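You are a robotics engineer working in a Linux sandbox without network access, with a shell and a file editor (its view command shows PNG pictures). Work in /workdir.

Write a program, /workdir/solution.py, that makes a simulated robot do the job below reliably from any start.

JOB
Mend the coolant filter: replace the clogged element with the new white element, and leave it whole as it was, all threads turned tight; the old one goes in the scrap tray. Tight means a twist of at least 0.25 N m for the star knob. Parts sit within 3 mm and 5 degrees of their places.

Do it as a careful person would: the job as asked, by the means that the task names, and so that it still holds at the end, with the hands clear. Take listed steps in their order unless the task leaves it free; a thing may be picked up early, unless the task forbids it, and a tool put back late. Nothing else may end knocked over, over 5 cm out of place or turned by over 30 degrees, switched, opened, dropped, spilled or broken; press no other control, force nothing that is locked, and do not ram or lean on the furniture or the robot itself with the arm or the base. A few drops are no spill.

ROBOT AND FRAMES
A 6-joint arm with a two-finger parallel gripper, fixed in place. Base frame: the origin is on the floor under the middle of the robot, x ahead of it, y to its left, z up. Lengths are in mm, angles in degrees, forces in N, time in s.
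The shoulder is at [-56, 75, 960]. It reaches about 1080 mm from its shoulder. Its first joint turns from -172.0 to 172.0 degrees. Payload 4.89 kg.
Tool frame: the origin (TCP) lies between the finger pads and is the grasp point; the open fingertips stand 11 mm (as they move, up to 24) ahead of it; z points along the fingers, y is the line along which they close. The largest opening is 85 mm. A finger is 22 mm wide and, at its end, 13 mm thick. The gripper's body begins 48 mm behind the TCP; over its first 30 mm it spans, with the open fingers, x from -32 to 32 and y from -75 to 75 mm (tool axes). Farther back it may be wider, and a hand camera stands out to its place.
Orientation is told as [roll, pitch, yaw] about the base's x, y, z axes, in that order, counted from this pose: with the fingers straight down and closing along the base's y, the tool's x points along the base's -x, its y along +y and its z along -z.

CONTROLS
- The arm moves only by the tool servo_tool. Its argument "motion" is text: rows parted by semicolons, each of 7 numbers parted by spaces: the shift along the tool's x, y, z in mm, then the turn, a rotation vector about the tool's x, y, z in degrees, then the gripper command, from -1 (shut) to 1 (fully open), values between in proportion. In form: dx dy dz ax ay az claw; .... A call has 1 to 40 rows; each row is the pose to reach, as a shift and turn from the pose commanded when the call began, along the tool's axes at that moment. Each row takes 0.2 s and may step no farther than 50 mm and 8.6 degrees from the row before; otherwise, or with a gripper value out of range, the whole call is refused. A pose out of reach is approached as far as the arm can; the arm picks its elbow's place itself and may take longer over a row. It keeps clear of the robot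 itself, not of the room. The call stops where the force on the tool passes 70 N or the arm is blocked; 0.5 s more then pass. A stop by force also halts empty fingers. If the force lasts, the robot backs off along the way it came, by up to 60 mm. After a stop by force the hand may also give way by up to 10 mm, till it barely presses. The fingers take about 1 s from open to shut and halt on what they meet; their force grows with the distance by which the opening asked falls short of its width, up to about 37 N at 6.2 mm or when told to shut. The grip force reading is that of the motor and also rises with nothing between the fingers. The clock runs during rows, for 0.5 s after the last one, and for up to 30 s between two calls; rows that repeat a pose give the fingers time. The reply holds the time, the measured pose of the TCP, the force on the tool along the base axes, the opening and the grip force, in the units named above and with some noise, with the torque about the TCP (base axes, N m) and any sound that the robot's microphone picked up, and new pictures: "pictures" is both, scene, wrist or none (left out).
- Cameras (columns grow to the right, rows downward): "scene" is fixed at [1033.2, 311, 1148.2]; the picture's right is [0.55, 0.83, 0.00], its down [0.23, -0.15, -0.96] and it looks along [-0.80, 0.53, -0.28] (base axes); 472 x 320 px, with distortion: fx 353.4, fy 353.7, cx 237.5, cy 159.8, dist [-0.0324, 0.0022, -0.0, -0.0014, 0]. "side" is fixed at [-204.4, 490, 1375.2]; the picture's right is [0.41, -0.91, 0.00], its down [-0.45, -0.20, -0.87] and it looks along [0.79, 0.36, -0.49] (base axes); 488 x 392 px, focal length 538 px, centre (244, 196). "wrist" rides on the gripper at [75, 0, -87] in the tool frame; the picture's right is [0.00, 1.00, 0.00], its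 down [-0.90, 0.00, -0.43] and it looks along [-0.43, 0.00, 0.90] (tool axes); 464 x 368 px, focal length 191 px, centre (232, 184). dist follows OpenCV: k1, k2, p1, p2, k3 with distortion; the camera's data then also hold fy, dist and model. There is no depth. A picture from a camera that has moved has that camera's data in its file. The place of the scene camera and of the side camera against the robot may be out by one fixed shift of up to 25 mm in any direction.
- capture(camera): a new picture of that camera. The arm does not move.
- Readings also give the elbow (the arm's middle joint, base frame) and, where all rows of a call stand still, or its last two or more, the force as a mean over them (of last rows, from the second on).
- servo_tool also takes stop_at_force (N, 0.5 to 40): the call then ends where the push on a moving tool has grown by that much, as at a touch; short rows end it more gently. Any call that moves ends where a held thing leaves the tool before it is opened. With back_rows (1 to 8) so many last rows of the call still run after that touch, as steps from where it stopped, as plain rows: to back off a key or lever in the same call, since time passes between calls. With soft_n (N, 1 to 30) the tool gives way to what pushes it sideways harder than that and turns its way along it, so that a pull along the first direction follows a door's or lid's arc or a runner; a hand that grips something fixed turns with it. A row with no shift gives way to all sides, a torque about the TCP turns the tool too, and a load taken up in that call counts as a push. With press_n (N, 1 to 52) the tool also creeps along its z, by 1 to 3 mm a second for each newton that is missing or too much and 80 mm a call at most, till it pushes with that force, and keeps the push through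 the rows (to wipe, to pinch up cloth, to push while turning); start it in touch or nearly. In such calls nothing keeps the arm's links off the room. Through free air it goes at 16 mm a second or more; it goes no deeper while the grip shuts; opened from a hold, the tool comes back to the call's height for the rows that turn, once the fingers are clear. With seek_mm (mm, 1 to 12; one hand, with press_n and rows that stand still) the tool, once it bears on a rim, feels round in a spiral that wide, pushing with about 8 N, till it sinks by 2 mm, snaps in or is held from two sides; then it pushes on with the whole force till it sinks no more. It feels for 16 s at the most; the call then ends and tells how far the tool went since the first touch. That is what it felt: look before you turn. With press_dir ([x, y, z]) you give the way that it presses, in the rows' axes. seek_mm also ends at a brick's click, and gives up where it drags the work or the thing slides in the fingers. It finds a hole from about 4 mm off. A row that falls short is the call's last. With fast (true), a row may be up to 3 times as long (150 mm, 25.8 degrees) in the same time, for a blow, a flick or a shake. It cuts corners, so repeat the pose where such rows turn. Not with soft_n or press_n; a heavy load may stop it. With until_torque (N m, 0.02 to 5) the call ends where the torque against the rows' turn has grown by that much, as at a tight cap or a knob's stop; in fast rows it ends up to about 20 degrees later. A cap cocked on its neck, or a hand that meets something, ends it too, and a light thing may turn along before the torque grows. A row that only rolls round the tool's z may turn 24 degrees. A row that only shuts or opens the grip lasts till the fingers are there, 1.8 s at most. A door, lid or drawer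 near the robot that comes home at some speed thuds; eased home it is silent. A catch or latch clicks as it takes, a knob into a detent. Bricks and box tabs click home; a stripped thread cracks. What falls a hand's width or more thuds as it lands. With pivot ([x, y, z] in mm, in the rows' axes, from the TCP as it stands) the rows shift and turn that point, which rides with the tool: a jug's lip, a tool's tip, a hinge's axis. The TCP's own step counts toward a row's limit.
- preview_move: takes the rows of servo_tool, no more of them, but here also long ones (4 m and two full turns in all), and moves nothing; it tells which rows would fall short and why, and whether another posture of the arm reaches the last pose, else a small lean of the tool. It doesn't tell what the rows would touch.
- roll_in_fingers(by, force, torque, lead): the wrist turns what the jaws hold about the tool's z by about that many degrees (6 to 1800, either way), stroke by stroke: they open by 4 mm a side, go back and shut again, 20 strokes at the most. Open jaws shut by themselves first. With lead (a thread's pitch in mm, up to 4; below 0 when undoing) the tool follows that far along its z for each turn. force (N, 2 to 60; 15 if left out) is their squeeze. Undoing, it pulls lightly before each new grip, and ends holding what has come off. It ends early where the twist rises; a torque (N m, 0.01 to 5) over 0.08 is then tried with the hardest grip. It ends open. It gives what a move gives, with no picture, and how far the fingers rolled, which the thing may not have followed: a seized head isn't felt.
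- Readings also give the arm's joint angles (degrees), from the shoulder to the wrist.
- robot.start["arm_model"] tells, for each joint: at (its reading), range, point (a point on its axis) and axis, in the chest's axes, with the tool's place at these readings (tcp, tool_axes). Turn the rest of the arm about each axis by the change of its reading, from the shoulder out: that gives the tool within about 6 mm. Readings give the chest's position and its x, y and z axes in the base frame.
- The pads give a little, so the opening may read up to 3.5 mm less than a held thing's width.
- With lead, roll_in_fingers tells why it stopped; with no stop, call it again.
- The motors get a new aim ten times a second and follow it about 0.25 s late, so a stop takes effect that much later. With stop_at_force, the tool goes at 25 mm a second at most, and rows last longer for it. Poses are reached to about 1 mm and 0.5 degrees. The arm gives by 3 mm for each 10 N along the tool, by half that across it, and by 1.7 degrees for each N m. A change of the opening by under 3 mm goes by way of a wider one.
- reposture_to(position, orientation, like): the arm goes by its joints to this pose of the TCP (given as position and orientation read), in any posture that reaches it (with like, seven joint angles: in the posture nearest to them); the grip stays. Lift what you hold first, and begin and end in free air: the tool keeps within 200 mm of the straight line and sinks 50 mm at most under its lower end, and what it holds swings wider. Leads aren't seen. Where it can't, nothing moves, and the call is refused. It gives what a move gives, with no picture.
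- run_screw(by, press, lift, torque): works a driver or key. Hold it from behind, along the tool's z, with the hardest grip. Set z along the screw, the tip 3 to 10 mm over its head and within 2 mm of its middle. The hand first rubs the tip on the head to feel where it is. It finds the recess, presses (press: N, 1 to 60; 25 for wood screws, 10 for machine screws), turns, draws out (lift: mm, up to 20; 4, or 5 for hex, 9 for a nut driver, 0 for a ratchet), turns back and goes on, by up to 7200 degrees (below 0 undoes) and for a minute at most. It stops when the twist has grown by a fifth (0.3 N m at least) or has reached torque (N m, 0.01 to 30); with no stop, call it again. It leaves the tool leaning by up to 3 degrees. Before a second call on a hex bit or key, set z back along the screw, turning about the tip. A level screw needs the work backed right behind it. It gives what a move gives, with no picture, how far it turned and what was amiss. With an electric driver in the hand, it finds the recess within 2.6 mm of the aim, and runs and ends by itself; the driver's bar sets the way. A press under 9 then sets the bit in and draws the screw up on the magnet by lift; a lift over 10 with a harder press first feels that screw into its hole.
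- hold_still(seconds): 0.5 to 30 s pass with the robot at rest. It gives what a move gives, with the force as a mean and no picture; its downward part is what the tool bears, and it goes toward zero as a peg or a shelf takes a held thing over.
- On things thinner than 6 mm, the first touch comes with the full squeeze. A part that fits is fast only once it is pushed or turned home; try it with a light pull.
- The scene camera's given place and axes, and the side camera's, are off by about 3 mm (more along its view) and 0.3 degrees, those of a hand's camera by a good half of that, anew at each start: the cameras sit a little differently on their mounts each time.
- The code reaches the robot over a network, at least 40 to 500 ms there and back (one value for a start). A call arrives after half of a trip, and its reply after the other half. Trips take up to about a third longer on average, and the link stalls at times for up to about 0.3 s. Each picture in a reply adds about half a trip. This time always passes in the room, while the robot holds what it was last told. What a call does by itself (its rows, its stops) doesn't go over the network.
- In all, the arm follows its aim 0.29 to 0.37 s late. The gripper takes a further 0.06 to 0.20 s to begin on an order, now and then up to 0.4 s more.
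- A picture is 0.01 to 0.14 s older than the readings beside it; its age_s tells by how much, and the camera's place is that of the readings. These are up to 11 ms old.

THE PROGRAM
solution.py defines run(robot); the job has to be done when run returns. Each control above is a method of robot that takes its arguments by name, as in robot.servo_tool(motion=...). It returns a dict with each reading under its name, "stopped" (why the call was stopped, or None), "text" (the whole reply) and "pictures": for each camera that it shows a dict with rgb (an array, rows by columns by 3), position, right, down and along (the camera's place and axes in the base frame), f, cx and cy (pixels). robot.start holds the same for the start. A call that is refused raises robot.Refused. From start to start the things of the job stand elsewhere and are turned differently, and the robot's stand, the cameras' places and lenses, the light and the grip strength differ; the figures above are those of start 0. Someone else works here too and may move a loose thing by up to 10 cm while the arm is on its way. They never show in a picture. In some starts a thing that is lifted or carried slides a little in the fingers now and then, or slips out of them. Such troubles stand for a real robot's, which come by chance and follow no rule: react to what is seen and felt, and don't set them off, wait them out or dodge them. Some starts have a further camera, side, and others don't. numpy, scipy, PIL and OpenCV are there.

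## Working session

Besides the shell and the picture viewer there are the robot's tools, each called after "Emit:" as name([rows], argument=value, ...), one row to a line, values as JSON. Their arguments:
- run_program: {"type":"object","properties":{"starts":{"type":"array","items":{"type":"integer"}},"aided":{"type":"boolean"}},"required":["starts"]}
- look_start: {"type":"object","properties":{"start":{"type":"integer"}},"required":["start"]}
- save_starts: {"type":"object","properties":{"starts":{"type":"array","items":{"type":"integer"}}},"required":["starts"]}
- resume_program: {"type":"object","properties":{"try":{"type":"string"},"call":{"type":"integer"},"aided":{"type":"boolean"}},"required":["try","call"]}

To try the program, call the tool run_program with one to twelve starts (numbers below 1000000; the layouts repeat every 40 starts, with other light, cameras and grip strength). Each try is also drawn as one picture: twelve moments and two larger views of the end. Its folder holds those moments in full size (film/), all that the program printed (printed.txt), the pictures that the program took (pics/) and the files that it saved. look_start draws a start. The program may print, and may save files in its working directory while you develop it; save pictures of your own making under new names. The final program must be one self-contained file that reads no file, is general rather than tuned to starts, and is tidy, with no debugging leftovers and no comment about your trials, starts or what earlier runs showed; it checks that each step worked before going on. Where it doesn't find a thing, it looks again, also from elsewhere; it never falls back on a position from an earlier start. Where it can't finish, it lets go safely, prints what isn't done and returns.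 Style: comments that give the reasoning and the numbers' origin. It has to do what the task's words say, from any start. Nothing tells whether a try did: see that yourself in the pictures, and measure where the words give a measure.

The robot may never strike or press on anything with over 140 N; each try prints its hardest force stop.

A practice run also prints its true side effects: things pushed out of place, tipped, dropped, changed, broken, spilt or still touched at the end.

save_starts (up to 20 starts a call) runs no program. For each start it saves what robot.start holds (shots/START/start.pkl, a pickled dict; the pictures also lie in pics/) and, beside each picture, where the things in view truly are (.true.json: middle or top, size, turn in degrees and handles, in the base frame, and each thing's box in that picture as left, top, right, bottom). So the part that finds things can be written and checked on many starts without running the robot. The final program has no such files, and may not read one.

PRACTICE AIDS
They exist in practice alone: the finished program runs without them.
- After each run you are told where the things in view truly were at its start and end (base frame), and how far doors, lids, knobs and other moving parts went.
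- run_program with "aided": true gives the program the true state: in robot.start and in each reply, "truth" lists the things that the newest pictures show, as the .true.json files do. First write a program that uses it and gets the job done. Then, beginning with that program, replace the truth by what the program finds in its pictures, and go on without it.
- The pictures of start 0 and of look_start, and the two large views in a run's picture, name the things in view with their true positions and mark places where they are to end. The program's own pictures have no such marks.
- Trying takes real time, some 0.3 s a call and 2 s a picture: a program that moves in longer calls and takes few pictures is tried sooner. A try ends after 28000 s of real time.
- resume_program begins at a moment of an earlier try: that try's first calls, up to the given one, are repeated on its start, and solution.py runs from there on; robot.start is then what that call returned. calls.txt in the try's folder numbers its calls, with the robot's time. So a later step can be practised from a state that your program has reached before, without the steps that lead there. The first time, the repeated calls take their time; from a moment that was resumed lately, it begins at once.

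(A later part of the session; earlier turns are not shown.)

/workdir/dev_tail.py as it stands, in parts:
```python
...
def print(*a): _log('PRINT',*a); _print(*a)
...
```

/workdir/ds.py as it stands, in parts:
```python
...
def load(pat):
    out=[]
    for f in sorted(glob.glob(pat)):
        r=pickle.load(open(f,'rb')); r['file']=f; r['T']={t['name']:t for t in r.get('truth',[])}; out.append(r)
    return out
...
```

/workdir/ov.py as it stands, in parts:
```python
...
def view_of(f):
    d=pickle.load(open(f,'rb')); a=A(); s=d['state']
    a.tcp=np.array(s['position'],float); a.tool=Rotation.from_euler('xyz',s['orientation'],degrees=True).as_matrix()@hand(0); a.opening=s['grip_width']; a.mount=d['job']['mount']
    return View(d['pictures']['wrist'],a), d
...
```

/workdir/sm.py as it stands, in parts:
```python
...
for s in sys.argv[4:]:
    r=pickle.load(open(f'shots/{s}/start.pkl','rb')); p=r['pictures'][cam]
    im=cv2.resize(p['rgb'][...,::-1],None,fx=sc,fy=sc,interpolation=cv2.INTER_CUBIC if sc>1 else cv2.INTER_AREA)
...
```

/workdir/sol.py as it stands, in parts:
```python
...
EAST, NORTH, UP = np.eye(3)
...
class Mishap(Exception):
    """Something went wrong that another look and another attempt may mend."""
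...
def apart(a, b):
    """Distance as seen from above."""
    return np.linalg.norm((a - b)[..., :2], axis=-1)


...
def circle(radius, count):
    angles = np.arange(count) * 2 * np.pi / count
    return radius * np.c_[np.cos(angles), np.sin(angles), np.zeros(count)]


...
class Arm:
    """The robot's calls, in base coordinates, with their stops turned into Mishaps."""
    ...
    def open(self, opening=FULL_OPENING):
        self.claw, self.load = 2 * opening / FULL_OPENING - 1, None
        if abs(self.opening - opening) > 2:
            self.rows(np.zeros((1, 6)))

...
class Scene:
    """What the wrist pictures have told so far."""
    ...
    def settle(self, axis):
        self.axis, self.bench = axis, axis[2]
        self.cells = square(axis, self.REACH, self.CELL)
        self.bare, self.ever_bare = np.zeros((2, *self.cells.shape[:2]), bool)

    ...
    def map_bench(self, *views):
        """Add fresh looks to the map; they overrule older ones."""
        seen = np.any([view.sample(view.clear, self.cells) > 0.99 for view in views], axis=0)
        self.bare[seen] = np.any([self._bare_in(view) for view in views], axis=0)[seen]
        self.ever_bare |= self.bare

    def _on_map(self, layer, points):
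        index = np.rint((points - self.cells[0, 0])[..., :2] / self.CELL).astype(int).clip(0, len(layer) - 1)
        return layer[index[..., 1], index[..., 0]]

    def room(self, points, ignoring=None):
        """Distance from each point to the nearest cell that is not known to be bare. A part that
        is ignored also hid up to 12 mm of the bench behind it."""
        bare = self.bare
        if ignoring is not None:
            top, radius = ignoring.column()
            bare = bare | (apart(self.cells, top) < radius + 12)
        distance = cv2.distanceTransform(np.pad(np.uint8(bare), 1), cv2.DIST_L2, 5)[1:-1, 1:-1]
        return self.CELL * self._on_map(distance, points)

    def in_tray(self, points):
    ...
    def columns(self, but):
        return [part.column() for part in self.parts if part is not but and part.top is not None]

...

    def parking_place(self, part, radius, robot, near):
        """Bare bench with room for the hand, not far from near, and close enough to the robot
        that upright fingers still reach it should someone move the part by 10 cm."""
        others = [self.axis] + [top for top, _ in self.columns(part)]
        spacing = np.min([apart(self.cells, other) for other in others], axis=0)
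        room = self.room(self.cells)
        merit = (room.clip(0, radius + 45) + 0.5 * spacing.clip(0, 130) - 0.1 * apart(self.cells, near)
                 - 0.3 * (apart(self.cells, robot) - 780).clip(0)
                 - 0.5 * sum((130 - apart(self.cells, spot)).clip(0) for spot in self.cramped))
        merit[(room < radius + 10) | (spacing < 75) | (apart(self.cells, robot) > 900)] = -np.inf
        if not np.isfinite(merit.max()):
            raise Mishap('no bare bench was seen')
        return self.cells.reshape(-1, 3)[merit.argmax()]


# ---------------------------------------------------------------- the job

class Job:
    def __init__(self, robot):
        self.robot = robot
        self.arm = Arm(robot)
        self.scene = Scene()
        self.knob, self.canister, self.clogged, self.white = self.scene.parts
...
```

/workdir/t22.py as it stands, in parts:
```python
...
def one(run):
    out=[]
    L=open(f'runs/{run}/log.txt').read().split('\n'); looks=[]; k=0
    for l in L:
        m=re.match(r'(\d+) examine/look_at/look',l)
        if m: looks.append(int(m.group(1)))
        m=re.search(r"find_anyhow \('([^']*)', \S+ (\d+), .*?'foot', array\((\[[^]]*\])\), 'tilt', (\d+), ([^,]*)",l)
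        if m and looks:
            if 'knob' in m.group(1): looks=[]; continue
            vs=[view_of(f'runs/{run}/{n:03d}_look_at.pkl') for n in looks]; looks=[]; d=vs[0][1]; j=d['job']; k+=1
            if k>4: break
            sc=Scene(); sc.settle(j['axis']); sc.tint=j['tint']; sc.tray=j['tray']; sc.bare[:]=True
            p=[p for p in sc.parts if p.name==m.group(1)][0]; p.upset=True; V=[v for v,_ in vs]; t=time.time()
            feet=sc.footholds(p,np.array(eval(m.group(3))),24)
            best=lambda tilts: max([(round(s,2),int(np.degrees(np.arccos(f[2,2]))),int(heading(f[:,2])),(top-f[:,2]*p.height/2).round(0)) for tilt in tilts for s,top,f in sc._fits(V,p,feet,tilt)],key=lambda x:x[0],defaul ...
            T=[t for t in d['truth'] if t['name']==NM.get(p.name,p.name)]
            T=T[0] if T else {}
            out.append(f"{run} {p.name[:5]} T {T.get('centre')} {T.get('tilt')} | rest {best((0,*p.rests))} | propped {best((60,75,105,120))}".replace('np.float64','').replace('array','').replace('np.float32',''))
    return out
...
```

Emit:
run_program(starts=[1000,2041,3083,4124,5166,6207,7248,8290,9331,10372,11414,12455])

```text
start 1000: the program ran to its end; ended at 465 s after 223 calls; force stops 0; side effects: none; picture: runs/029_start1000/film.png
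truly, at the start (base frame, mm): white element middle [422.0, 880.0, 776.0], turned 51.0 degrees; filter canister middle [380.0, 745.0, 827.0], turned 0.0 degrees; star knob middle [380.0, 745.0, 887.0], turned 0.0 degrees; filter scrap tray top [550.0, 755.0, 744.0], turned 0.0 degrees
truly, at the end (base frame, mm): white element middle [380.0, 745.0, 822.0], turned 64.0 degrees; filter canister middle [380.0, 745.0, 827.0], turned -1.0 degrees; star knob middle [380.0, 745.0, 887.0], turned -149.0 degrees; clogged element middle [547.0, 758.0, 780.0], turned -12.0 degrees; filter scrap tray top [550.0, 755.0, 744.0], turned 0.0 degrees; scrap tray middle [550.0, 755.0, 755.0], turned 0.0 degrees; yellow-ringed collet middle [465.0, 945.0, 760.0], turned -2.0 degrees
The clogged element: it slipped out of the fingers; looking again.
The filter is mended; the knob was tightened with 0.41 N m.

start 2041: the program ran to its end; ended at 482 s after 216 calls; force stops 0; side effects: none; picture: runs/029_start2041/film.png
truly, at the start (base frame, mm): white element middle [365.0, 851.0, 776.0], turned -62.0 degrees; filter canister middle [380.0, 695.0, 827.0], turned 0.0 degrees; star knob middle [380.0, 695.0, 887.0], turned 0.0 degrees; filter scrap tray top [550.0, 705.0, 744.0], turned 0.0 degrees
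truly, at the end (base frame, mm): white element middle [380.0, 696.0, 822.0], turned -53.0 degrees; filter canister middle [379.0, 695.0, 827.0], turned -4.0 degrees; star knob middle [380.0, 695.0, 887.0], turned -151.0 degrees; clogged element middle [548.0, 705.0, 780.0], turned -11.0 degrees; filter scrap tray top [550.0, 705.0, 744.0], turned 0.0 degrees; scrap tray middle [550.0, 705.0, 755.0], turned 0.0 degrees; yellow-ringed collet middle [465.0, 895.0, 760.0], turned -2.0 degrees
The filter is mended; the knob was tightened with 0.44 N m.

start 3083: the program ran to its end; ended at 516 s after 219 calls; force stops 0; side effects: none; picture: runs/029_start3083/film.png
truly, at the start (base frame, mm): white element middle [629.0, -242.0, 776.0], turned -113.0 degrees; filter canister middle [695.0, -380.0, 827.0], turned -90.0 degrees; star knob middle [695.0, -380.0, 887.0], turned -90.0 degrees; filter scrap tray top [705.0, -550.0, 744.0], turned -90.0 degrees
truly, at the end (base frame, mm): white element middle [696.0, -379.0, 822.0], turned -106.0 degrees; filter canister middle [696.0, -380.0, 827.0], turned -86.0 degrees; star knob middle [695.0, -380.0, 887.0], turned 116.0 degrees; clogged element middle [708.0, -550.0, 780.0], turned -99.0 degrees; filter scrap tray top [705.0, -550.0, 744.0], turned -90.0 degrees; scrap tray middle [705.0, -550.0, 755.0], turned -90.0 degrees; yellow-ringed collet middle [895.0, -465.0, 760.0], turned -92.0 degrees; filter leaflet middle [1041.0, -435.0, 873.0], turned -94.0 degrees
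The filter is mended; the knob was tightened with 0.44 N m.

start 4124: the program ran to its end; ended at 450 s after 215 calls; force stops 0; side effects: none; picture: runs/029_start4124/film.png
truly, at the start (base frame, mm): white element middle [168.0, 699.0, 776.0], turned 155.0 degrees; filter canister middle [330.0, 695.0, 827.0], turned 0.0 degrees; star knob middle [330.0, 695.0, 887.0], turned 0.0 degrees; filter scrap tray top [500.0, 705.0, 744.0], turned 0.0 degrees
truly, at the end (base frame, mm): white element middle [330.0, 694.0, 822.0], turned -7.0 degrees; filter canister middle [330.0, 696.0, 827.0], turned -1.0 degrees; star knob middle [330.0, 695.0, 887.0], turned -145.0 degrees; clogged element middle [500.0, 708.0, 780.0], turned -11.0 degrees; filter scrap tray top [500.0, 705.0, 744.0], turned 0.0 degrees; scrap tray middle [500.0, 705.0, 755.0], turned 0.0 degrees; yellow-ringed collet middle [415.0, 895.0, 760.0], turned -2.0 degrees
The filter is mended; the knob was tightened with 0.42 N m.

start 5166: the program ran to its end; ended at 510 s after 229 calls; force stops 0; side effects: none; picture: runs/029_start5166/film.png
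truly, at the start (base frame, mm): white element middle [303.0, 737.0, 776.0], turned 32.0 degrees; filter canister middle [380.0, 645.0, 827.0], turned 0.0 degrees; star knob middle [380.0, 645.0, 887.0], turned 0.0 degrees; filter scrap tray top [550.0, 655.0, 744.0], turned 0.0 degrees; green air tube middle [18.0, 662.0, 743.0]; black air tube middle [90.0, 657.0, 743.0]
truly, at the end (base frame, mm): white element middle [379.0, 644.0, 822.0], turned 39.0 degrees; filter canister middle [380.0, 644.0, 827.0], turned 4.0 degrees; star knob middle [380.0, 645.0, 887.0], turned -151.0 degrees; clogged element middle [546.0, 653.0, 780.0], turned -21.0 degrees; filter scrap tray top [551.0, 656.0, 744.0], turned 0.0 degrees; scrap tray middle [551.0, 656.0, 755.0], turned 0.0 degrees; yellow-ringed collet middle [465.0, 845.0, 760.0], turned -2.0 degrees
The canister: it slipped out of the fingers; looking again.
The filter is mended; the knob was tightened with 0.37 N m.

start 6207: the program ran to its end; ended at 449 s after 216 calls; force stops 0; side effects: none; picture: runs/029_start6207/film.png
truly, at the start (base frame, mm): white element middle [271.0, -620.0, 776.0], turned -175.0 degrees; filter canister middle [223.0, -760.0, 827.0], turned -135.0 degrees; star knob middle [223.0, -760.0, 887.0], turned -135.0 degrees; filter scrap tray top [110.0, -887.0, 744.0], turned -135.0 degrees
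truly, at the end (base frame, mm): white element middle [223.0, -761.0, 822.0], turned 178.0 degrees; filter canister middle [222.0, -759.0, 827.0], turned -135.0 degrees; star knob middle [223.0, -760.0, 887.0], turned -172.0 degrees; clogged element middle [111.0, -889.0, 780.0], turned -144.0 degrees; filter scrap tray top [110.0, -888.0, 744.0], turned -135.0 degrees; scrap tray middle [110.0, -888.0, 755.0], turned -135.0 degrees; yellow-ringed collet middle [304.0, -962.0, 760.0], turned -137.0 degrees
The filter is mended; the knob was tightened with 0.39 N m.

start 7248: the program ran to its end; ended at 408 s after 162 calls; force stops 0; side effects: canister on the floor; picture: runs/029_start7248/film.png
truly, at the start (base frame, mm): white element middle [354.0, 589.0, 776.0], turned 150.0 degrees; filter canister middle [530.0, 645.0, 827.0], turned 0.0 degrees; star knob middle [530.0, 645.0, 887.0], turned 0.0 degrees; filter scrap tray top [700.0, 655.0, 744.0], turned 0.0 degrees
truly, at the end (base frame, mm): white element middle [531.0, 645.0, 822.0], turned 130.0 degrees; filter canister middle [1077.0, 772.0, 27.0], turned 63.0 degrees; star knob middle [402.0, 709.0, 753.0], turned -70.0 degrees; clogged element middle [697.0, 660.0, 780.0], turned -7.0 degrees; filter scrap tray top [700.0, 655.0, 744.0], turned 0.0 degrees; black air tube middle [240.0, 657.0, 743.0]; red-ringed collet middle [375.0, 785.0, 760.0], turned -2.0 degrees; black tube plug middle [259.0, 791.0, 747.0], turned 0.0 degrees; green air tube middle [168.0, 662.0, 743.0]; black tube plug middle [221.0, 791.0, 747.0], turned 0.0 degrees; green tube plug middle [187.0, 791.0, 747.0], turned 0.0 degrees; green tube plug middle [149.0, 791.0, 747.0], turned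 0.0 degrees
The canister: it slipped out of the fingers; looking again.
Stopped, as the canister was not found. Not done: fit the canister, tighten the knob, check that the clogged element is still in the tray.

start 8290: the program ran to its end; ended at 495 s after 220 calls; force stops 0; side effects: none; picture: runs/029_start8290/film.png
truly, at the start (base frame, mm): white element middle [252.0, 749.0, 776.0], turned 4.0 degrees; filter canister middle [380.0, 695.0, 827.0], turned 0.0 degrees; star knob middle [380.0, 695.0, 887.0], turned 0.0 degrees; filter scrap tray top [550.0, 705.0, 744.0], turned 0.0 degrees
truly, at the end (base frame, mm): white element middle [381.0, 696.0, 822.0], turned 8.0 degrees; filter canister middle [380.0, 696.0, 827.0], turned 0.0 degrees; star knob middle [380.0, 695.0, 887.0], turned -150.0 degrees; clogged element middle [545.0, 707.0, 780.0], turned -11.0 degrees; filter scrap tray top [550.0, 705.0, 744.0], turned 0.0 degrees; scrap tray middle [550.0, 705.0, 755.0], turned 0.0 degrees; yellow-ringed collet middle [465.0, 895.0, 760.0], turned -2.0 degrees
The filter is mended; the knob was tightened with 0.46 N m.

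start 9331: the program ran to its end; ended at 505 s after 240 calls; force stops 0; side effects: none; picture: runs/029_start9331/film.png
truly, at the start (base frame, mm): white element middle [212.0, 622.0, 776.0], turned -172.0 degrees; filter canister middle [380.0, 645.0, 827.0], turned 0.0 degrees; star knob middle [380.0, 645.0, 887.0], turned 0.0 degrees; filter scrap tray top [550.0, 655.0, 744.0], turned 0.0 degrees
truly, at the end (base frame, mm): white element middle [380.0, 646.0, 822.0], turned 175.0 degrees; filter canister middle [381.0, 645.0, 827.0], turned 0.0 degrees; star knob middle [380.0, 645.0, 887.0], turned 90.0 degrees; clogged element middle [545.0, 658.0, 780.0], turned -10.0 degrees; filter scrap tray top [550.0, 655.0, 744.0], turned 0.0 degrees; scrap tray middle [550.0, 655.0, 755.0], turned 0.0 degrees; yellow-ringed collet middle [465.0, 845.0, 760.0], turned -2.0 degrees
The star knob: it is not square in the fingers; looking again.
The filter is mended; the knob was tightened with 0.42 N m.

start 10372: the program ran to its end; ended at 473 s after 227 calls; force stops 0; side effects: none; picture: runs/029_start10372/film.png
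truly, at the start (base frame, mm): white element middle [287.0, 588.0, 776.0], turned 48.0 degrees; filter canister middle [430.0, 645.0, 827.0], turned 0.0 degrees; star knob middle [430.0, 645.0, 887.0], turned 0.0 degrees; filter scrap tray top [600.0, 655.0, 744.0], turned 0.0 degrees
truly, at the end (base frame, mm): white element middle [431.0, 645.0, 822.0], turned -140.0 degrees; filter canister middle [429.0, 645.0, 827.0], turned 2.0 degrees; star knob middle [430.0, 645.0, 887.0], turned -36.0 degrees; clogged element middle [598.0, 656.0, 780.0], turned -16.0 degrees; filter scrap tray top [600.0, 655.0, 744.0], turned 0.0 degrees; scrap tray middle [600.0, 655.0, 755.0], turned 0.0 degrees; yellow-ringed collet middle [515.0, 845.0, 760.0], turned -2.0 degrees
The canister: it is no longer where it was; looking again.
The filter is mended; the knob was tightened with 0.53 N m.

start 11414: the program ran to its end; ended at 440 s after 214 calls; force stops 0; side effects: none; picture: runs/029_start11414/film.png
truly, at the start (base frame, mm): white element middle [263.0, 664.0, 776.0], turned -141.0 degrees; filter canister middle [380.0, 645.0, 827.0], turned 0.0 degrees; star knob middle [380.0, 645.0, 887.0], turned 0.0 degrees; filter scrap tray top [550.0, 655.0, 744.0], turned 0.0 degrees
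truly, at the end (base frame, mm): white element middle [380.0, 646.0, 822.0], turned -134.0 degrees; filter canister middle [380.0, 646.0, 827.0], turned -1.0 degrees; star knob middle [380.0, 645.0, 887.0], turned -152.0 degrees; clogged element middle [544.0, 656.0, 780.0], turned -10.0 degrees; filter scrap tray top [550.0, 655.0, 744.0], turned 0.0 degrees; scrap tray middle [550.0, 655.0, 755.0], turned 0.0 degrees; yellow-ringed collet middle [465.0, 845.0, 760.0], turned -2.0 degrees
The filter is mended; the knob was tightened with 0.43 N m.

start 12455: the program ran to its end; ended at 428 s after 217 calls; force stops 0; side effects: none; picture: runs/029_start12455/film.png
truly, at the start (base frame, mm): white element middle [237.0, 610.0, 776.0], turned 63.0 degrees; filter canister middle [430.0, 645.0, 827.0], turned 0.0 degrees; star knob middle [430.0, 645.0, 887.0], turned 0.0 degrees; filter scrap tray top [600.0, 655.0, 744.0], turned 0.0 degrees; brass valve middle [784.0, -75.0, 872.0], turned -130.0 degrees; brass valve lever middle [772.0, -90.0, 873.0], turned to 0.0 degrees (shut 0.0, open 90.0); hose elbow middle [840.0, -79.0, 874.0], turned -30.0 degrees
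truly, at the end (base frame, mm): white element middle [431.0, 644.0, 822.0], turned 67.0 degrees; filter canister middle [429.0, 645.0, 827.0], turned 1.0 degrees; star knob middle [430.0, 645.0, 887.0], turned -171.0 degrees; clogged element middle [596.0, 658.0, 780.0], turned -10.0 degrees; filter scrap tray top [600.0, 655.0, 744.0], turned 0.0 degrees; scrap tray middle [600.0, 655.0, 755.0], turned 0.0 degrees; yellow-ringed collet middle [515.0, 845.0, 760.0], turned -2.0 degrees
truly, parts that move: brass valve lever turns from 0 (shut) to 90 (open) degrees: 0 at the start, 0 to 0 on the way, 0 at the end
The filter is mended; the knob was tightened with 0.39 N m.
```

View /workdir/runs/029_start7248/film.png

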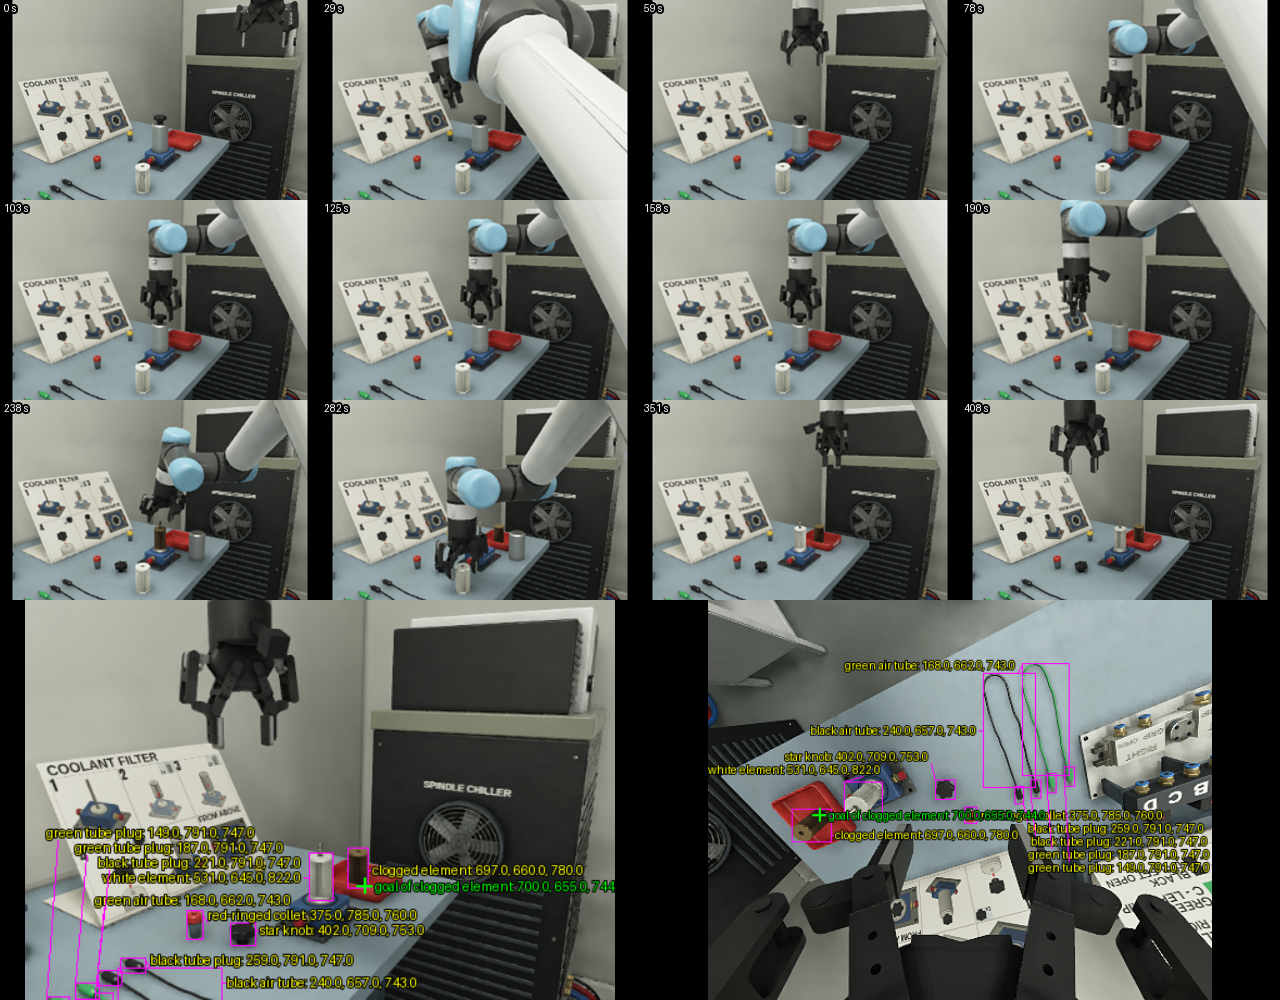

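```bash
cd /workdir && ls runs/029_start7248 runs/029_start7248/film | tr '\n' ' '; ls runs/029_start7248/pics | grep png | tr '\n' ' '; sed -n 136,150p runs/029_start7248/calls.txt; cat runs/029_start7248/pics/$(ls runs/029_start7248/pics | grep json | tail -1)
```

```text
runs/029_start7248: calls.txt film film.png pics printed.txt solution.py  runs/029_start7248/film: 00_0s.png 01_29s.png 02_59s.png 03_78s.png 04_103s.png 05_125s.png 06_158s.png 07_190s.png 08_238s.png 09_282s.png 10_351s.png 11_408s.png 000_scene.png 000_side.png 000_wrist.png 002_wrist.png 005_wrist.png 008_wrist.png 010_wrist.png 013_wrist.png 016_wrist.png 018_wrist.png 021_wrist.png 024_wrist.png 026_wrist.png 032_wrist.png 092_wrist.png 094_wrist.png 098_wrist.png 101_wrist.png 105_wrist.png 110_wrist.png 114_wrist.png 117_wrist.png 120_wrist.png 124_wrist.png 127_wrist.png 132_wrist.png 136_wrist.png 138_wrist.png 141_wrist.png 143_wrist.png 146_wrist.png 150_wrist.png 153_wrist.png 158_wrist.png 160_wrist.png 164_wrist.png 167_wrist.png 168_wrist.png 171_wrist.png 176_wrist.png 183_wrist.png 185_wrist.png 189_wrist.png 191_wrist.png 194_wrist.png 196_wrist.png 199_wrist.png 136 306.2 s servo_tool
137 308.3 s servo_tool
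138 310.3 s servo_tool
139 311.4 s servo_tool
140 315.3 s servo_tool
141 317.0 s servo_tool
142 318.3 s servo_tool
143 319.4 s servo_tool
144 322.9 s servo_tool
145 325.2 s servo_tool
146 328.9 s servo_tool
147 331.0 s servo_tool
148 332.5 s servo_tool
149 333.6 s servo_tool
150 341.4 s servo_tool
{"position": [305.1, 566.4, 1165.0], "right": [-0.916, 0.4011, 0.0017], "down": [0.3625, 0.826, 0.4316], "along": [0.1717, 0.396, -0.902], "f": 191.1, "cx": 232.0, "cy": 184.0, "age_s": 0.024}
```

```bash
cd /workdir && python - <<'E'
import cv2,numpy as np,json
d='runs/029_start7248/pics/'
ims=[cv2.imread(d+f'{n}_wrist.png') for n in (168,171,176)]
for n in (168,171,176): print(n,json.load(open(d+f'{n}_wrist.json'))['position'])
cv2.imwrite('v/m.png',np.hstack(ims))
E
ls runs/029_start9331/pics | grep png | tail -14 | tr '\n' ' '
```

```text
168 [487.4, 584.4, 980.0]
171 [534.0, 466.5, 1162.9]
176 [562.1, 494.8, 956.9]
204_wrist.png 206_wrist.png 210_wrist.png 215_wrist.png 217_wrist.png 219_wrist.png 223_wrist.png 227_wrist.png 231_wrist.png 233_wrist.png 236_wrist.png 276_wrist.png 277_wrist.png 281_wrist.png 
```

View /workdir/v/m.png

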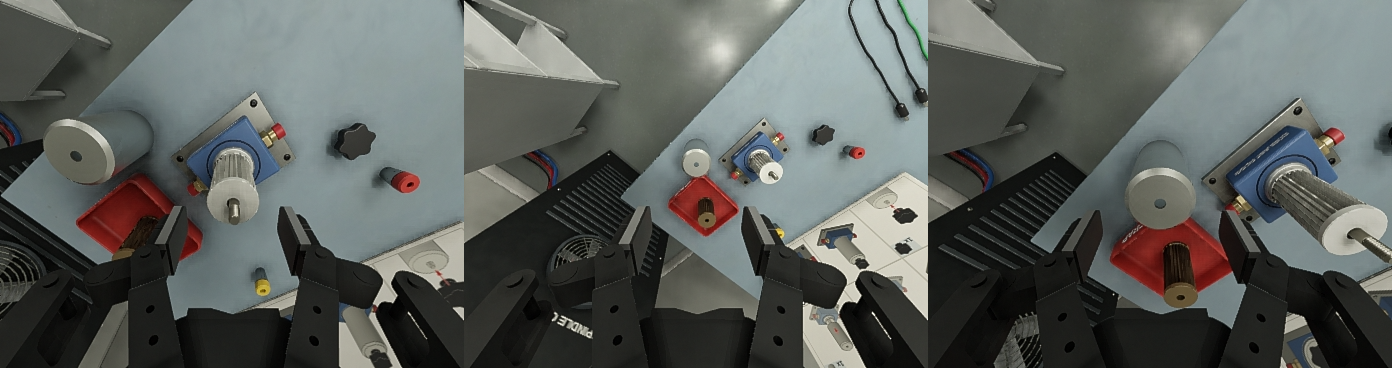

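```bash
cd /workdir && cat > t24.py <<'E'
from ov import *
import glob,re
np.set_printoptions(suppress=True,precision=0,linewidth=200)
def inland(sc):
    inside=np.zeros(sc.bare.shape,np.uint8)
    room=sc.room(sc.cells)
    cv2.fillConvexPoly(inside,cv2.convexHull(np.int32(np.argwhere(room>20)[:,::-1])),1)
    return 20+sc.CELL*cv2.distanceTransform(np.pad(inside,1),cv2.DIST_L2,5)[1:-1,1:-1]
def place(sc,part,radius,robot,near,w,avoid=(),far=900):
    others=[sc.axis]+[top for top,_ in sc.columns(part)]
    spacing=np.min([apart(sc.cells,o) for o in others],axis=0); room=sc.room(sc.cells)
    merit=(room.clip(0,radius+45)+0.5*spacing.clip(0,130)-0.1*apart(sc.cells,near)-0.3*(apart(sc.cells,robot)-780).clip(0)
      +w*inland(sc).clip(0,part.height+radius)-0.5*sum((130-apart(sc.cells,s)).clip(0) for s in avoid))
    merit[(room<radius+10)|(spacing<75)|(apart(sc.cells,robot)>far)]=-np.inf
    return sc.cells.reshape(-1,3)[merit.argmax()]
ims=[]; seen=set()
for run in sorted(glob.glob('runs/02[1-8]_*'))[::-1]:
    lay=int(run.split('start')[1])%40
    if lay in seen or '024' in run: continue
    L=open(run+'/log.txt').read(); ns=[int(n) for n in re.findall(r'(?m)^(\d+) survey/look_at/look',L)]
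    if not ns: continue
    seen.add(lay)
    v,d=view_of(f'{run}/{ns[0]:03d}_look_at.pkl'); j=d['job']; sc=Scene(); sc.settle(j['axis']); sc.tint=j['tint']; sc.tray=j['tray']; sc.map_bench(v)
    st=pickle.load(open(run+'/start.pkl','rb')); R=type('R',(),{'start':st}); foot=Arm(R).foot
    kn,can,cl,wh=sc.parts; can.top=sc.axis+UP*134; cl.top=sc.axis+UP*118
    T=[t for t in d['truth'] if t['name']=='white element']
    if T: wh.top=np.array(T[0]['centre'])+UP*36
    I=inland(sc); res=[]; im=np.dstack([np.uint8(sc.bare)*120]*3).copy(); im=cv2.resize(im,None,fx=2,fy=2,interpolation=cv2.INTER_NEAREST)
    for w,reserve,col in ((0,False,(0,0,255)),(0.6,True,(0,255,0))):
        kn.top=None; b=sc.bare.copy()
        av=[place(sc,can,28,foot,sc.axis,w)] if reserve else []
        k=place(sc,kn,19,foot,sc.axis,w,av); kn.top=k+UP*26; sc.bare[apart(sc.cells,k)<22]=False
        c=place(sc,can,28,foot,sc.axis,w); res.append((round(float(sc._on_map(I,c))),round(float(sc.room(c))),round(apart(c,foot)),'k',round(apart(k,foot)),round(apart(k,c))))
        sc.bare=b
        for p,r in ((k,7),(c,11)): cv2.circle(im,tuple(np.int32((p-sc.cells[0,0])[:2]/2.5)),r,col,1+(w>0))
    print(lay,res); ims.append(cv2.putText(im[::-1][40:260].copy(),str(lay),(4,20),0,.7,(255,255,255),2))
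ims=ims[:30]
cv2.imwrite('v/m.png',np.vstack([np.hstack(ims[i:i+5]) for i in range(0,len(ims)//5*5,5)]))
E
python t24.py
```

```text
9 [(155, 72, 736, 'k', 669, 111), (140, 73, 670, 'k', 710, 241)]
5 [(132, 73, 614, 'k', 778, 169), (132, 73, 614, 'k', 778, 169)]
39 [(275, 73, 844, 'k', 709, 136), (155, 75, 703, 'k', 833, 130)]
36 [(53, 50, 679, 'k', 788, 263), (255, 69, 802, 'k', 679, 262)]
34 [(55, 49, 778, 'k', 757, 228), (125, 74, 748, 'k', 778, 233)]
30 [(230, 61, 769, 'k', 611, 166), (230, 61, 769, 'k', 611, 166)]
27 [(75, 70, 686, 'k', 764, 92), (180, 73, 804, 'k', 680, 128)]
23 [(137, 73, 731, 'k', 692, 107), (140, 73, 691, 'k', 824, 134)]
2 [(52, 50, 710, 'k', 776, 265), (240, 57, 776, 'k', 710, 265)]
19 [(55, 50, 786, 'k', 728, 209), (120, 75, 746, 'k', 786, 229)]
16 [(214, 74, 805, 'k', 750, 101), (122, 74, 735, 'k', 819, 130)]
13 [(190, 73, 770, 'k', 696, 111), (125, 75, 689, 'k', 783, 128)]
18 [(77, 74, 678, 'k', 776, 100), (180, 73, 792, 'k', 665, 128)]
17 [(186, 73, 721, 'k', 653, 107), (140, 73, 655, 'k', 679, 241)]
15 [(60, 55, 619, 'k', 757, 169), (215, 73, 744, 'k', 619, 161)]
14 [(233, 64, 818, 'k', 574, 258), (233, 64, 818, 'k', 574, 258)]
11 [(55, 50, 679, 'k', 787, 263), (250, 67, 795, 'k', 679, 261)]
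6 [(189, 73, 721, 'k', 643, 115), (125, 75, 640, 'k', 739, 132)]
1 [(194, 73, 770, 'k', 701, 107), (140, 73, 703, 'k', 720, 241)]
12 [(52, 50, 710, 'k', 756, 270), (161, 73, 733, 'k', 817, 130)]
10 [(135, 75, 687, 'k', 648, 96), (120, 75, 672, 'k', 641, 128)]
8 [(50, 50, 778, 'k', 789, 267), (196, 72, 780, 'k', 778, 272)]
7 [(53, 49, 751, 'k', 779, 267), (213, 72, 768, 'k', 751, 274)]
3 [(52, 50, 709, 'k', 745, 267), (205, 73, 737, 'k', 709, 272)]
0 [(55, 50, 761, 'k', 749, 229), (140, 73, 751, 'k', 761, 241)]
38 [(100, 73, 557, 'k', 741, 186), (160, 72, 789, 'k', 568, 226)]
37 [(55, 50, 787, 'k', 780, 278), (165, 91, 780, 'k', 787, 278)]
33 [(60, 55, 668, 'k', 791, 163), (196, 74, 780, 'k', 668, 161)]
31 [(79, 72, 596, 'k', 814, 226), (245, 68, 821, 'k', 710, 259)]
26 [(190, 73, 770, 'k', 701, 107), (140, 73, 703, 'k', 719, 241)]
```

```bash
cd /workdir && cp sol.py sol_v5.py && python - <<'E'
s=open('sol.py').read()
def rep(old,new):
    global s
    assert s.count(old)==1,(s.count(old),old); s=s.replace(old,new)
i=s.index("    def parking_place("); j=s.index("# ---------------------------------------------------------------- the job")
s=s[:i]+'''    def parking_place(self, part, radius, robot, near):
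        """Bare bench with room for the hand, not far from near, and close enough to the robot
        that upright fingers still reach it should someone move the part by 10 cm. A part that
        topples there should not get to the bench's edge, taken as the hull round the bare cells."""
        others = [self.axis] + [top for top, _ in self.columns(part)]
        spacing = np.min([apart(self.cells, other) for other in others], axis=0)
        room = self.room(self.cells)
        possible = (room >= radius + 10) & (spacing >= 75) & (apart(self.cells, robot) <= 900)
        if not possible.any():
            raise Mishap('no bare bench was seen')
        hull = cv2.convexHull(np.int32(np.argwhere(room > 20)[:, ::-1]))
        inland = 20 + self._depth(cv2.fillConvexPoly(np.zeros(room.shape, np.uint8), hull, 1))
        shunned, (knob, canister) = list(self.cramped), self.parts[:2]
        if part is knob and canister.on_rod:    # the tall canister, next to come off, has first choice
            shunned.append(self.parking_place(canister, canister.width / 2, robot, near))
        merit = (room.clip(0, radius + 45) + 0.5 * spacing.clip(0, 130) + 0.6 * inland.clip(0, part.height + radius)
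                 - 0.1 * apart(self.cells, near) - 0.3 * (apart(self.cells, robot) - 780).clip(0)
                 - 0.5 * sum((130 - apart(self.cells, spot)).clip(0) for spot in shunned))
        return self.cells[possible][merit[possible].argmax()]


'''+s[j:]
rep("""        distance = cv2.distanceTransform(np.pad(np.uint8(bare), 1), cv2.DIST_L2, 5)[1:-1, 1:-1]
        return self.CELL * self._on_map(distance, points)
""","""        return self._on_map(self._depth(bare), points)
""")
rep("""    def room(self, points, ignoring=None):
""","""    def _depth(self, region):
        \"\"\"How far each cell lies inside a region of the map.\"\"\"
        return self.CELL * cv2.distanceTransform(np.pad(np.uint8(region), 1), cv2.DIST_L2, 5)[1:-1, 1:-1]

    def room(self, points, ignoring=None):
""")
open('sol.py','w').write(s)
E
awk 'length>120{print FILENAME": "FNR}' sol.py
cat > t25.py <<'E'
from ov import *
import glob,re
for run in sorted(glob.glob('runs/028_*')):
    L=open(run+'/log.txt').read(); ns=[int(n) for n in re.findall(r'(?m)^(\d+) survey/look_at/look',L)]
    v,d=view_of(f'{run}/{ns[0]:03d}_look_at.pkl'); j=d['job']; sc=Scene(); sc.settle(j['axis']); sc.tint=j['tint']; sc.tray=j['tray']; sc.map_bench(v)
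    foot=Arm(type('R',(),{'start':pickle.load(open(run+'/start.pkl','rb'))})).foot
    kn,can,cl,wh=sc.parts; can.top=sc.axis+UP*134; cl.top=sc.axis+UP*118; kn.top=sc.axis+UP*200
    wh.top=np.array([t for t in d['truth'] if t['name']=='white element'][0]['centre'])+UP*36
    k=sc.parking_place(kn,19,foot,sc.axis); kn.top=k+UP*26; c=sc.parking_place(can,28,foot,sc.axis)
    print(run,round(apart(k,foot)),round(apart(c,foot)),round(apart(k,c)),end=' | ')
E
python t25.py; cat sol.py dev_tail.py > solution.py
```

```text
runs/028_start13 783 689 128 | runs/028_start16 819 735 130 | runs/028_start19 786 746 229 | runs/028_start2 710 776 265 | runs/028_start23 824 691 134 | runs/028_start27 680 804 128 | runs/028_start30 611 769 166 | runs/028_start34 778 748 233 | runs/028_start36 679 802 262 | runs/028_start39 833 703 130 | runs/028_start5 778 614 169 | runs/028_start9 710 670 241 | 
```

Emit:
run_program(starts=[8,11,16,17,20,21,22,24,25,28,29,32], aided=true)

```text
start 8: the program ran to its end; ended at 965 s after 339 calls; force stops 0; side effects: set collet tipped; set collet was pushed out of place; picture: runs/030_start8/film.png
truly, at the start (base frame, mm): white element middle [354.0, 589.0, 776.0], turned 150.0 degrees; filter canister middle [530.0, 645.0, 827.0], turned 0.0 degrees; star knob middle [530.0, 645.0, 887.0], turned 0.0 degrees; filter scrap tray top [700.0, 655.0, 744.0], turned 0.0 degrees
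truly, at the end (base frame, mm): white element middle [531.0, 645.0, 822.0], turned 140.0 degrees; filter canister middle [531.0, 645.0, 827.0], turned 38.0 degrees; star knob middle [530.0, 645.0, 887.0], turned -159.0 degrees; clogged element middle [695.0, 657.0, 780.0], turned -6.0 degrees; filter scrap tray top [700.0, 655.0, 744.0], turned 0.0 degrees; scrap tray middle [700.0, 655.0, 755.0], turned 0.0 degrees; yellow-ringed collet middle [615.0, 845.0, 760.0], turned -2.0 degrees
The canister: it slipped out of the fingers; looking again.
The canister: it slipped out of the fingers; looking again.
Looking for the canister: no pose gives that view.
Looking for the canister: no pose gives that view.
The canister: it slipped out of the fingers; looking again.
The filter is mended; the knob was tightened with 0.36 N m.

start 11: the program ran to its end; ended at 606 s after 253 calls; force stops 0; side effects: none; picture: runs/030_start11/film.png
truly, at the start (base frame, mm): white element middle [212.0, 622.0, 776.0], turned -172.0 degrees; filter canister middle [380.0, 645.0, 827.0], turned 0.0 degrees; star knob middle [380.0, 645.0, 887.0], turned 0.0 degrees; filter scrap tray top [550.0, 655.0, 744.0], turned 0.0 degrees
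truly, at the end (base frame, mm): white element middle [380.0, 646.0, 822.0], turned -170.0 degrees; filter canister middle [379.0, 644.0, 827.0], turned 0.0 degrees; star knob middle [380.0, 645.0, 887.0], turned -165.0 degrees; clogged element middle [549.0, 660.0, 780.0], turned -10.0 degrees; filter scrap tray top [550.0, 655.0, 744.0], turned 0.0 degrees; scrap tray middle [550.0, 655.0, 755.0], turned 0.0 degrees; yellow-ringed collet middle [465.0, 845.0, 760.0], turned -2.0 degrees
The star knob: it is no longer where it was; looking again.
The star knob: it is not square in the fingers; looking again.
The filter is mended; the knob was tightened with 0.39 N m.

start 16: the program ran to its end; ended at 581 s after 230 calls; force stops 0; side effects: none; picture: runs/030_start16/film.png
truly, at the start (base frame, mm): white element middle [845.0, 71.0, 776.0], turned 102.0 degrees; filter canister middle [866.0, 187.0, 827.0], turned -45.0 degrees; star knob middle [866.0, 187.0, 887.0], turned -45.0 degrees; filter scrap tray top [993.0, 74.0, 744.0], turned -45.0 degrees; green air tube middle [622.0, 455.0, 743.0]; black air tube middle [669.0, 401.0, 743.0]
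truly, at the end (base frame, mm): white element middle [866.0, 188.0, 822.0], turned 111.0 degrees; filter canister middle [865.0, 187.0, 827.0], turned -45.0 degrees; star knob middle [866.0, 187.0, 887.0], turned 97.0 degrees; clogged element middle [996.0, 77.0, 780.0], turned -53.0 degrees; filter scrap tray top [994.0, 74.0, 744.0], turned -45.0 degrees; scrap tray middle [994.0, 74.0, 755.0], turned -45.0 degrees; yellow-ringed collet middle [1068.0, 269.0, 760.0], turned -47.0 degrees
The star knob: it is no longer where it was; looking again.
The filter is mended; the knob was tightened with 0.43 N m.

start 17: the program ran to its end; ended at 423 s after 215 calls; force stops 0; side effects: none; picture: runs/030_start17/film.png
truly, at the start (base frame, mm): white element middle [387.0, 802.0, 776.0], turned -142.0 degrees; filter canister middle [380.0, 645.0, 827.0], turned 0.0 degrees; star knob middle [380.0, 645.0, 887.0], turned 0.0 degrees; filter scrap tray top [550.0, 655.0, 744.0], turned 0.0 degrees
truly, at the end (base frame, mm): white element middle [380.0, 646.0, 822.0], turned -130.0 degrees; filter canister middle [379.0, 645.0, 827.0], turned 1.0 degrees; star knob middle [380.0, 645.0, 887.0], turned -152.0 degrees; clogged element middle [546.0, 658.0, 780.0], turned -10.0 degrees; filter scrap tray top [550.0, 655.0, 744.0], turned 0.0 degrees; scrap tray middle [550.0, 655.0, 755.0], turned 0.0 degrees; yellow-ringed collet middle [465.0, 845.0, 760.0], turned -2.0 degrees
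The filter is mended; the knob was tightened with 0.42 N m.

start 20: the program ran to its end; ended at 528 s after 217 calls; force stops 0; side effects: none; picture: runs/030_start20/film.png
truly, at the start (base frame, mm): white element middle [311.0, 707.0, 776.0], turned -43.0 degrees; filter canister middle [480.0, 695.0, 827.0], turned 0.0 degrees; star knob middle [480.0, 695.0, 887.0], turned 0.0 degrees; filter scrap tray top [650.0, 705.0, 744.0], turned 0.0 degrees; black air tube middle [190.0, 707.0, 743.0]; green air tube middle [118.0, 712.0, 743.0]
truly, at the end (base frame, mm): white element middle [311.0, 707.0, 776.0], turned -43.0 degrees; filter canister middle [480.0, 695.0, 827.0], turned 14.0 degrees; star knob middle [380.0, 605.0, 753.0], turned -118.0 degrees; filter scrap tray top [650.0, 705.0, 744.0], turned 0.0 degrees; scrap tray middle [650.0, 705.0, 755.0], turned 0.0 degrees; red-ringed collet middle [325.0, 835.0, 760.0], turned -2.0 degrees; yellow-ringed collet middle [565.0, 895.0, 760.0], turned -2.0 degrees; black air tube middle [190.0, 707.0, 743.0]; black tube plug middle [209.0, 841.0, 747.0], turned 0.0 degrees; filter leaflet middle [537.0, 1065.0, 873.0], turned 4.0 degrees; black tube plug middle [171.0, 841.0, 747.0], turned 0.0 degrees; green air tube middle [118.0, 712.0, 743.0]; green tube plug middle [137.0, 841.0, 747.0], turned 0.0 degrees
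The canister: the hand cannot get there; looking again.
Setting the canister aside: the hand cannot get there.
The canister: the hand cannot get there; looking again.
Setting the canister aside: the hand cannot get there.
The canister: the hand cannot get there; looking again.
Setting the canister aside: the hand cannot get there.
The canister: the hand cannot get there; looking again.
Setting the canister aside: the hand cannot get there.
The canister: it slipped out of the fingers; looking again.
The canister: the hand cannot get there; looking again.
Setting the canister aside: the hand cannot get there.
The canister: the hand cannot get there; looking again.
Setting the canister aside: the hand cannot get there.
The canister: the hand cannot get there; looking again.
Setting the canister aside: the hand cannot get there.
The canister: the hand cannot get there; looking again.
Setting the canister aside: the hand cannot get there.
The canister: the hand cannot get there; looking again.
Setting the canister aside: the hand cannot get there.
Stopped, as 10 attempts with the canister failed. Not done: take off the canister, scrap the clogged element, fit the white element, fit the canister, tighten the knob, check that the clogged element is still in the tray.

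start 21: the program ran to its end; ended at 464 s after 216 calls; force stops 0; side effects: none; picture: runs/030_start21/film.png
truly, at the start (base frame, mm): white element middle [532.0, 726.0, 776.0], turned -33.0 degrees; filter canister middle [530.0, 595.0, 827.0], turned 0.0 degrees; star knob middle [530.0, 595.0, 887.0], turned 0.0 degrees; filter scrap tray top [700.0, 605.0, 744.0], turned 0.0 degrees
truly, at the end (base frame, mm): white element middle [531.0, 596.0, 822.0], turned -39.0 degrees; filter canister middle [529.0, 595.0, 827.0], turned 6.0 degrees; star knob middle [530.0, 595.0, 887.0], turned -163.0 degrees; clogged element middle [694.0, 606.0, 780.0], turned -8.0 degrees; filter scrap tray top [700.0, 605.0, 744.0], turned 0.0 degrees; scrap tray middle [700.0, 605.0, 755.0], turned 0.0 degrees; yellow-ringed collet middle [615.0, 795.0, 760.0], turned -2.0 degrees
The filter is mended; the knob was tightened with 0.43 N m.

start 22: the program ran to its end; ended at 720 s after 264 calls; force stops 0; side effects: none; picture: runs/030_start22/film.png
truly, at the start (base frame, mm): white element middle [192.0, 722.0, 776.0], turned 141.0 degrees; filter canister middle [380.0, 745.0, 827.0], turned 0.0 degrees; star knob middle [380.0, 745.0, 887.0], turned 0.0 degrees; filter scrap tray top [550.0, 755.0, 744.0], turned 0.0 degrees
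truly, at the end (base frame, mm): white element middle [380.0, 746.0, 822.0], turned 142.0 degrees; filter canister middle [380.0, 744.0, 827.0], turned -69.0 degrees; star knob middle [380.0, 745.0, 887.0], turned -150.0 degrees; clogged element middle [545.0, 757.0, 780.0], turned -10.0 degrees; filter scrap tray top [550.0, 755.0, 744.0], turned 0.0 degrees; scrap tray middle [550.0, 755.0, 755.0], turned 0.0 degrees; yellow-ringed collet middle [465.0, 945.0, 760.0], turned -2.0 degrees
The canister: it slipped out of the fingers; looking again.
The filter is mended; the knob was tightened with 0.52 N m.

start 24: the program ran to its end; ended at 467 s after 219 calls; force stops 0; side effects: none; picture: runs/030_start24/film.png
truly, at the start (base frame, mm): white element middle [487.0, 567.0, 776.0], turned 24.0 degrees; filter canister middle [430.0, 645.0, 827.0], turned 0.0 degrees; star knob middle [430.0, 645.0, 887.0], turned 0.0 degrees; filter scrap tray top [600.0, 655.0, 744.0], turned 0.0 degrees
truly, at the end (base frame, mm): white element middle [430.0, 646.0, 822.0], turned -164.0 degrees; filter canister middle [431.0, 644.0, 827.0], turned -2.0 degrees; star knob middle [430.0, 645.0, 887.0], turned -154.0 degrees; clogged element middle [597.0, 657.0, 780.0], turned -9.0 degrees; filter scrap tray top [600.0, 655.0, 744.0], turned 0.0 degrees; scrap tray middle [600.0, 655.0, 755.0], turned 0.0 degrees; yellow-ringed collet middle [515.0, 845.0, 760.0], turned -2.0 degrees
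The filter is mended; the knob was tightened with 0.48 N m.

start 25: the program ran to its end; ended at 470 s after 214 calls; force stops 0; side effects: none; picture: runs/030_start25/film.png
truly, at the start (base frame, mm): white element middle [432.0, 714.0, 776.0], turned 80.0 degrees; filter canister middle [530.0, 645.0, 827.0], turned 0.0 degrees; star knob middle [530.0, 645.0, 887.0], turned 0.0 degrees; filter scrap tray top [700.0, 655.0, 744.0], turned 0.0 degrees; brass valve middle [884.0, -75.0, 872.0], turned -130.0 degrees
truly, at the end (base frame, mm): white element middle [529.0, 646.0, 822.0], turned 57.0 degrees; filter canister middle [531.0, 645.0, 827.0], turned 1.0 degrees; star knob middle [530.0, 645.0, 887.0], turned -160.0 degrees; clogged element middle [693.0, 656.0, 780.0], turned -7.0 degrees; filter scrap tray top [700.0, 655.0, 744.0], turned 0.0 degrees; scrap tray middle [700.0, 655.0, 755.0], turned 0.0 degrees; yellow-ringed collet middle [615.0, 845.0, 760.0], turned -2.0 degrees; red-ringed collet middle [375.0, 785.0, 760.0], turned -2.0 degrees
The filter is mended; the knob was tightened with 0.36 N m.

start 28: the program ran to its end; ended at 421 s after 215 calls; force stops 0; side effects: none; picture: runs/030_start28/film.png
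truly, at the start (base frame, mm): white element middle [387.0, 736.0, 776.0], turned -108.0 degrees; filter canister middle [380.0, 595.0, 827.0], turned 0.0 degrees; star knob middle [380.0, 595.0, 887.0], turned 0.0 degrees; filter scrap tray top [550.0, 605.0, 744.0], turned 0.0 degrees; red-ringed collet middle [225.0, 735.0, 760.0], turned -2.0 degrees; black air tube middle [90.0, 607.0, 743.0]
truly, at the end (base frame, mm): white element middle [379.0, 596.0, 822.0], turned -111.0 degrees; filter canister middle [380.0, 595.0, 827.0], turned 1.0 degrees; star knob middle [380.0, 595.0, 887.0], turned -153.0 degrees; clogged element middle [549.0, 606.0, 780.0], turned -11.0 degrees; filter scrap tray top [550.0, 605.0, 744.0], turned 0.0 degrees; scrap tray middle [550.0, 605.0, 755.0], turned 0.0 degrees; yellow-ringed collet middle [465.0, 795.0, 760.0], turned -2.0 degrees
The filter is mended; the knob was tightened with 0.34 N m.

start 29: the program ran to its end; ended at 440 s after 218 calls; force stops 0; side effects: none; picture: runs/030_start29/film.png
truly, at the start (base frame, mm): white element middle [549.0, -501.0, 776.0], turned -53.0 degrees; filter canister middle [645.0, -480.0, 827.0], turned -90.0 degrees; star knob middle [645.0, -480.0, 887.0], turned -90.0 degrees; filter scrap tray top [655.0, -650.0, 744.0], turned -90.0 degrees; black air tube middle [657.0, -190.0, 743.0]
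truly, at the end (base frame, mm): white element middle [644.0, -480.0, 822.0], turned -48.0 degrees; filter canister middle [646.0, -481.0, 827.0], turned -90.0 degrees; star knob middle [645.0, -480.0, 887.0], turned 106.0 degrees; clogged element middle [658.0, -650.0, 780.0], turned -98.0 degrees; filter scrap tray top [655.0, -650.0, 744.0], turned -90.0 degrees; scrap tray middle [655.0, -650.0, 755.0], turned -90.0 degrees; yellow-ringed collet middle [845.0, -565.0, 760.0], turned -92.0 degrees; red-ringed collet middle [785.0, -325.0, 760.0], turned -92.0 degrees
The filter is mended; the knob was tightened with 0.41 N m.

start 32: the program ran to its end; ended at 674 s after 264 calls; force stops 0; side effects: none; picture: runs/030_start32/film.png
truly, at the start (base frame, mm): white element middle [230.0, 719.0, 776.0], turned -74.0 degrees; filter canister middle [380.0, 645.0, 827.0], turned 0.0 degrees; star knob middle [380.0, 645.0, 887.0], turned 0.0 degrees; filter scrap tray top [550.0, 655.0, 744.0], turned 0.0 degrees; black air tube middle [90.0, 657.0, 743.0]
truly, at the end (base frame, mm): white element middle [381.0, 646.0, 822.0], turned -87.0 degrees; filter canister middle [379.0, 645.0, 827.0], turned -4.0 degrees; star knob middle [380.0, 645.0, 887.0], turned -151.0 degrees; clogged element middle [548.0, 656.0, 780.0], turned -11.0 degrees; filter scrap tray top [550.0, 655.0, 744.0], turned 0.0 degrees; scrap tray middle [550.0, 655.0, 755.0], turned 0.0 degrees; yellow-ringed collet middle [465.0, 845.0, 760.0], turned -2.0 degrees
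The canister: it slipped out of the fingers; looking again.
The star knob: it is no longer where it was; looking again.
The star knob: it is not square in the fingers; looking again.
The filter is mended; the knob was tightened with 0.45 N m.
```

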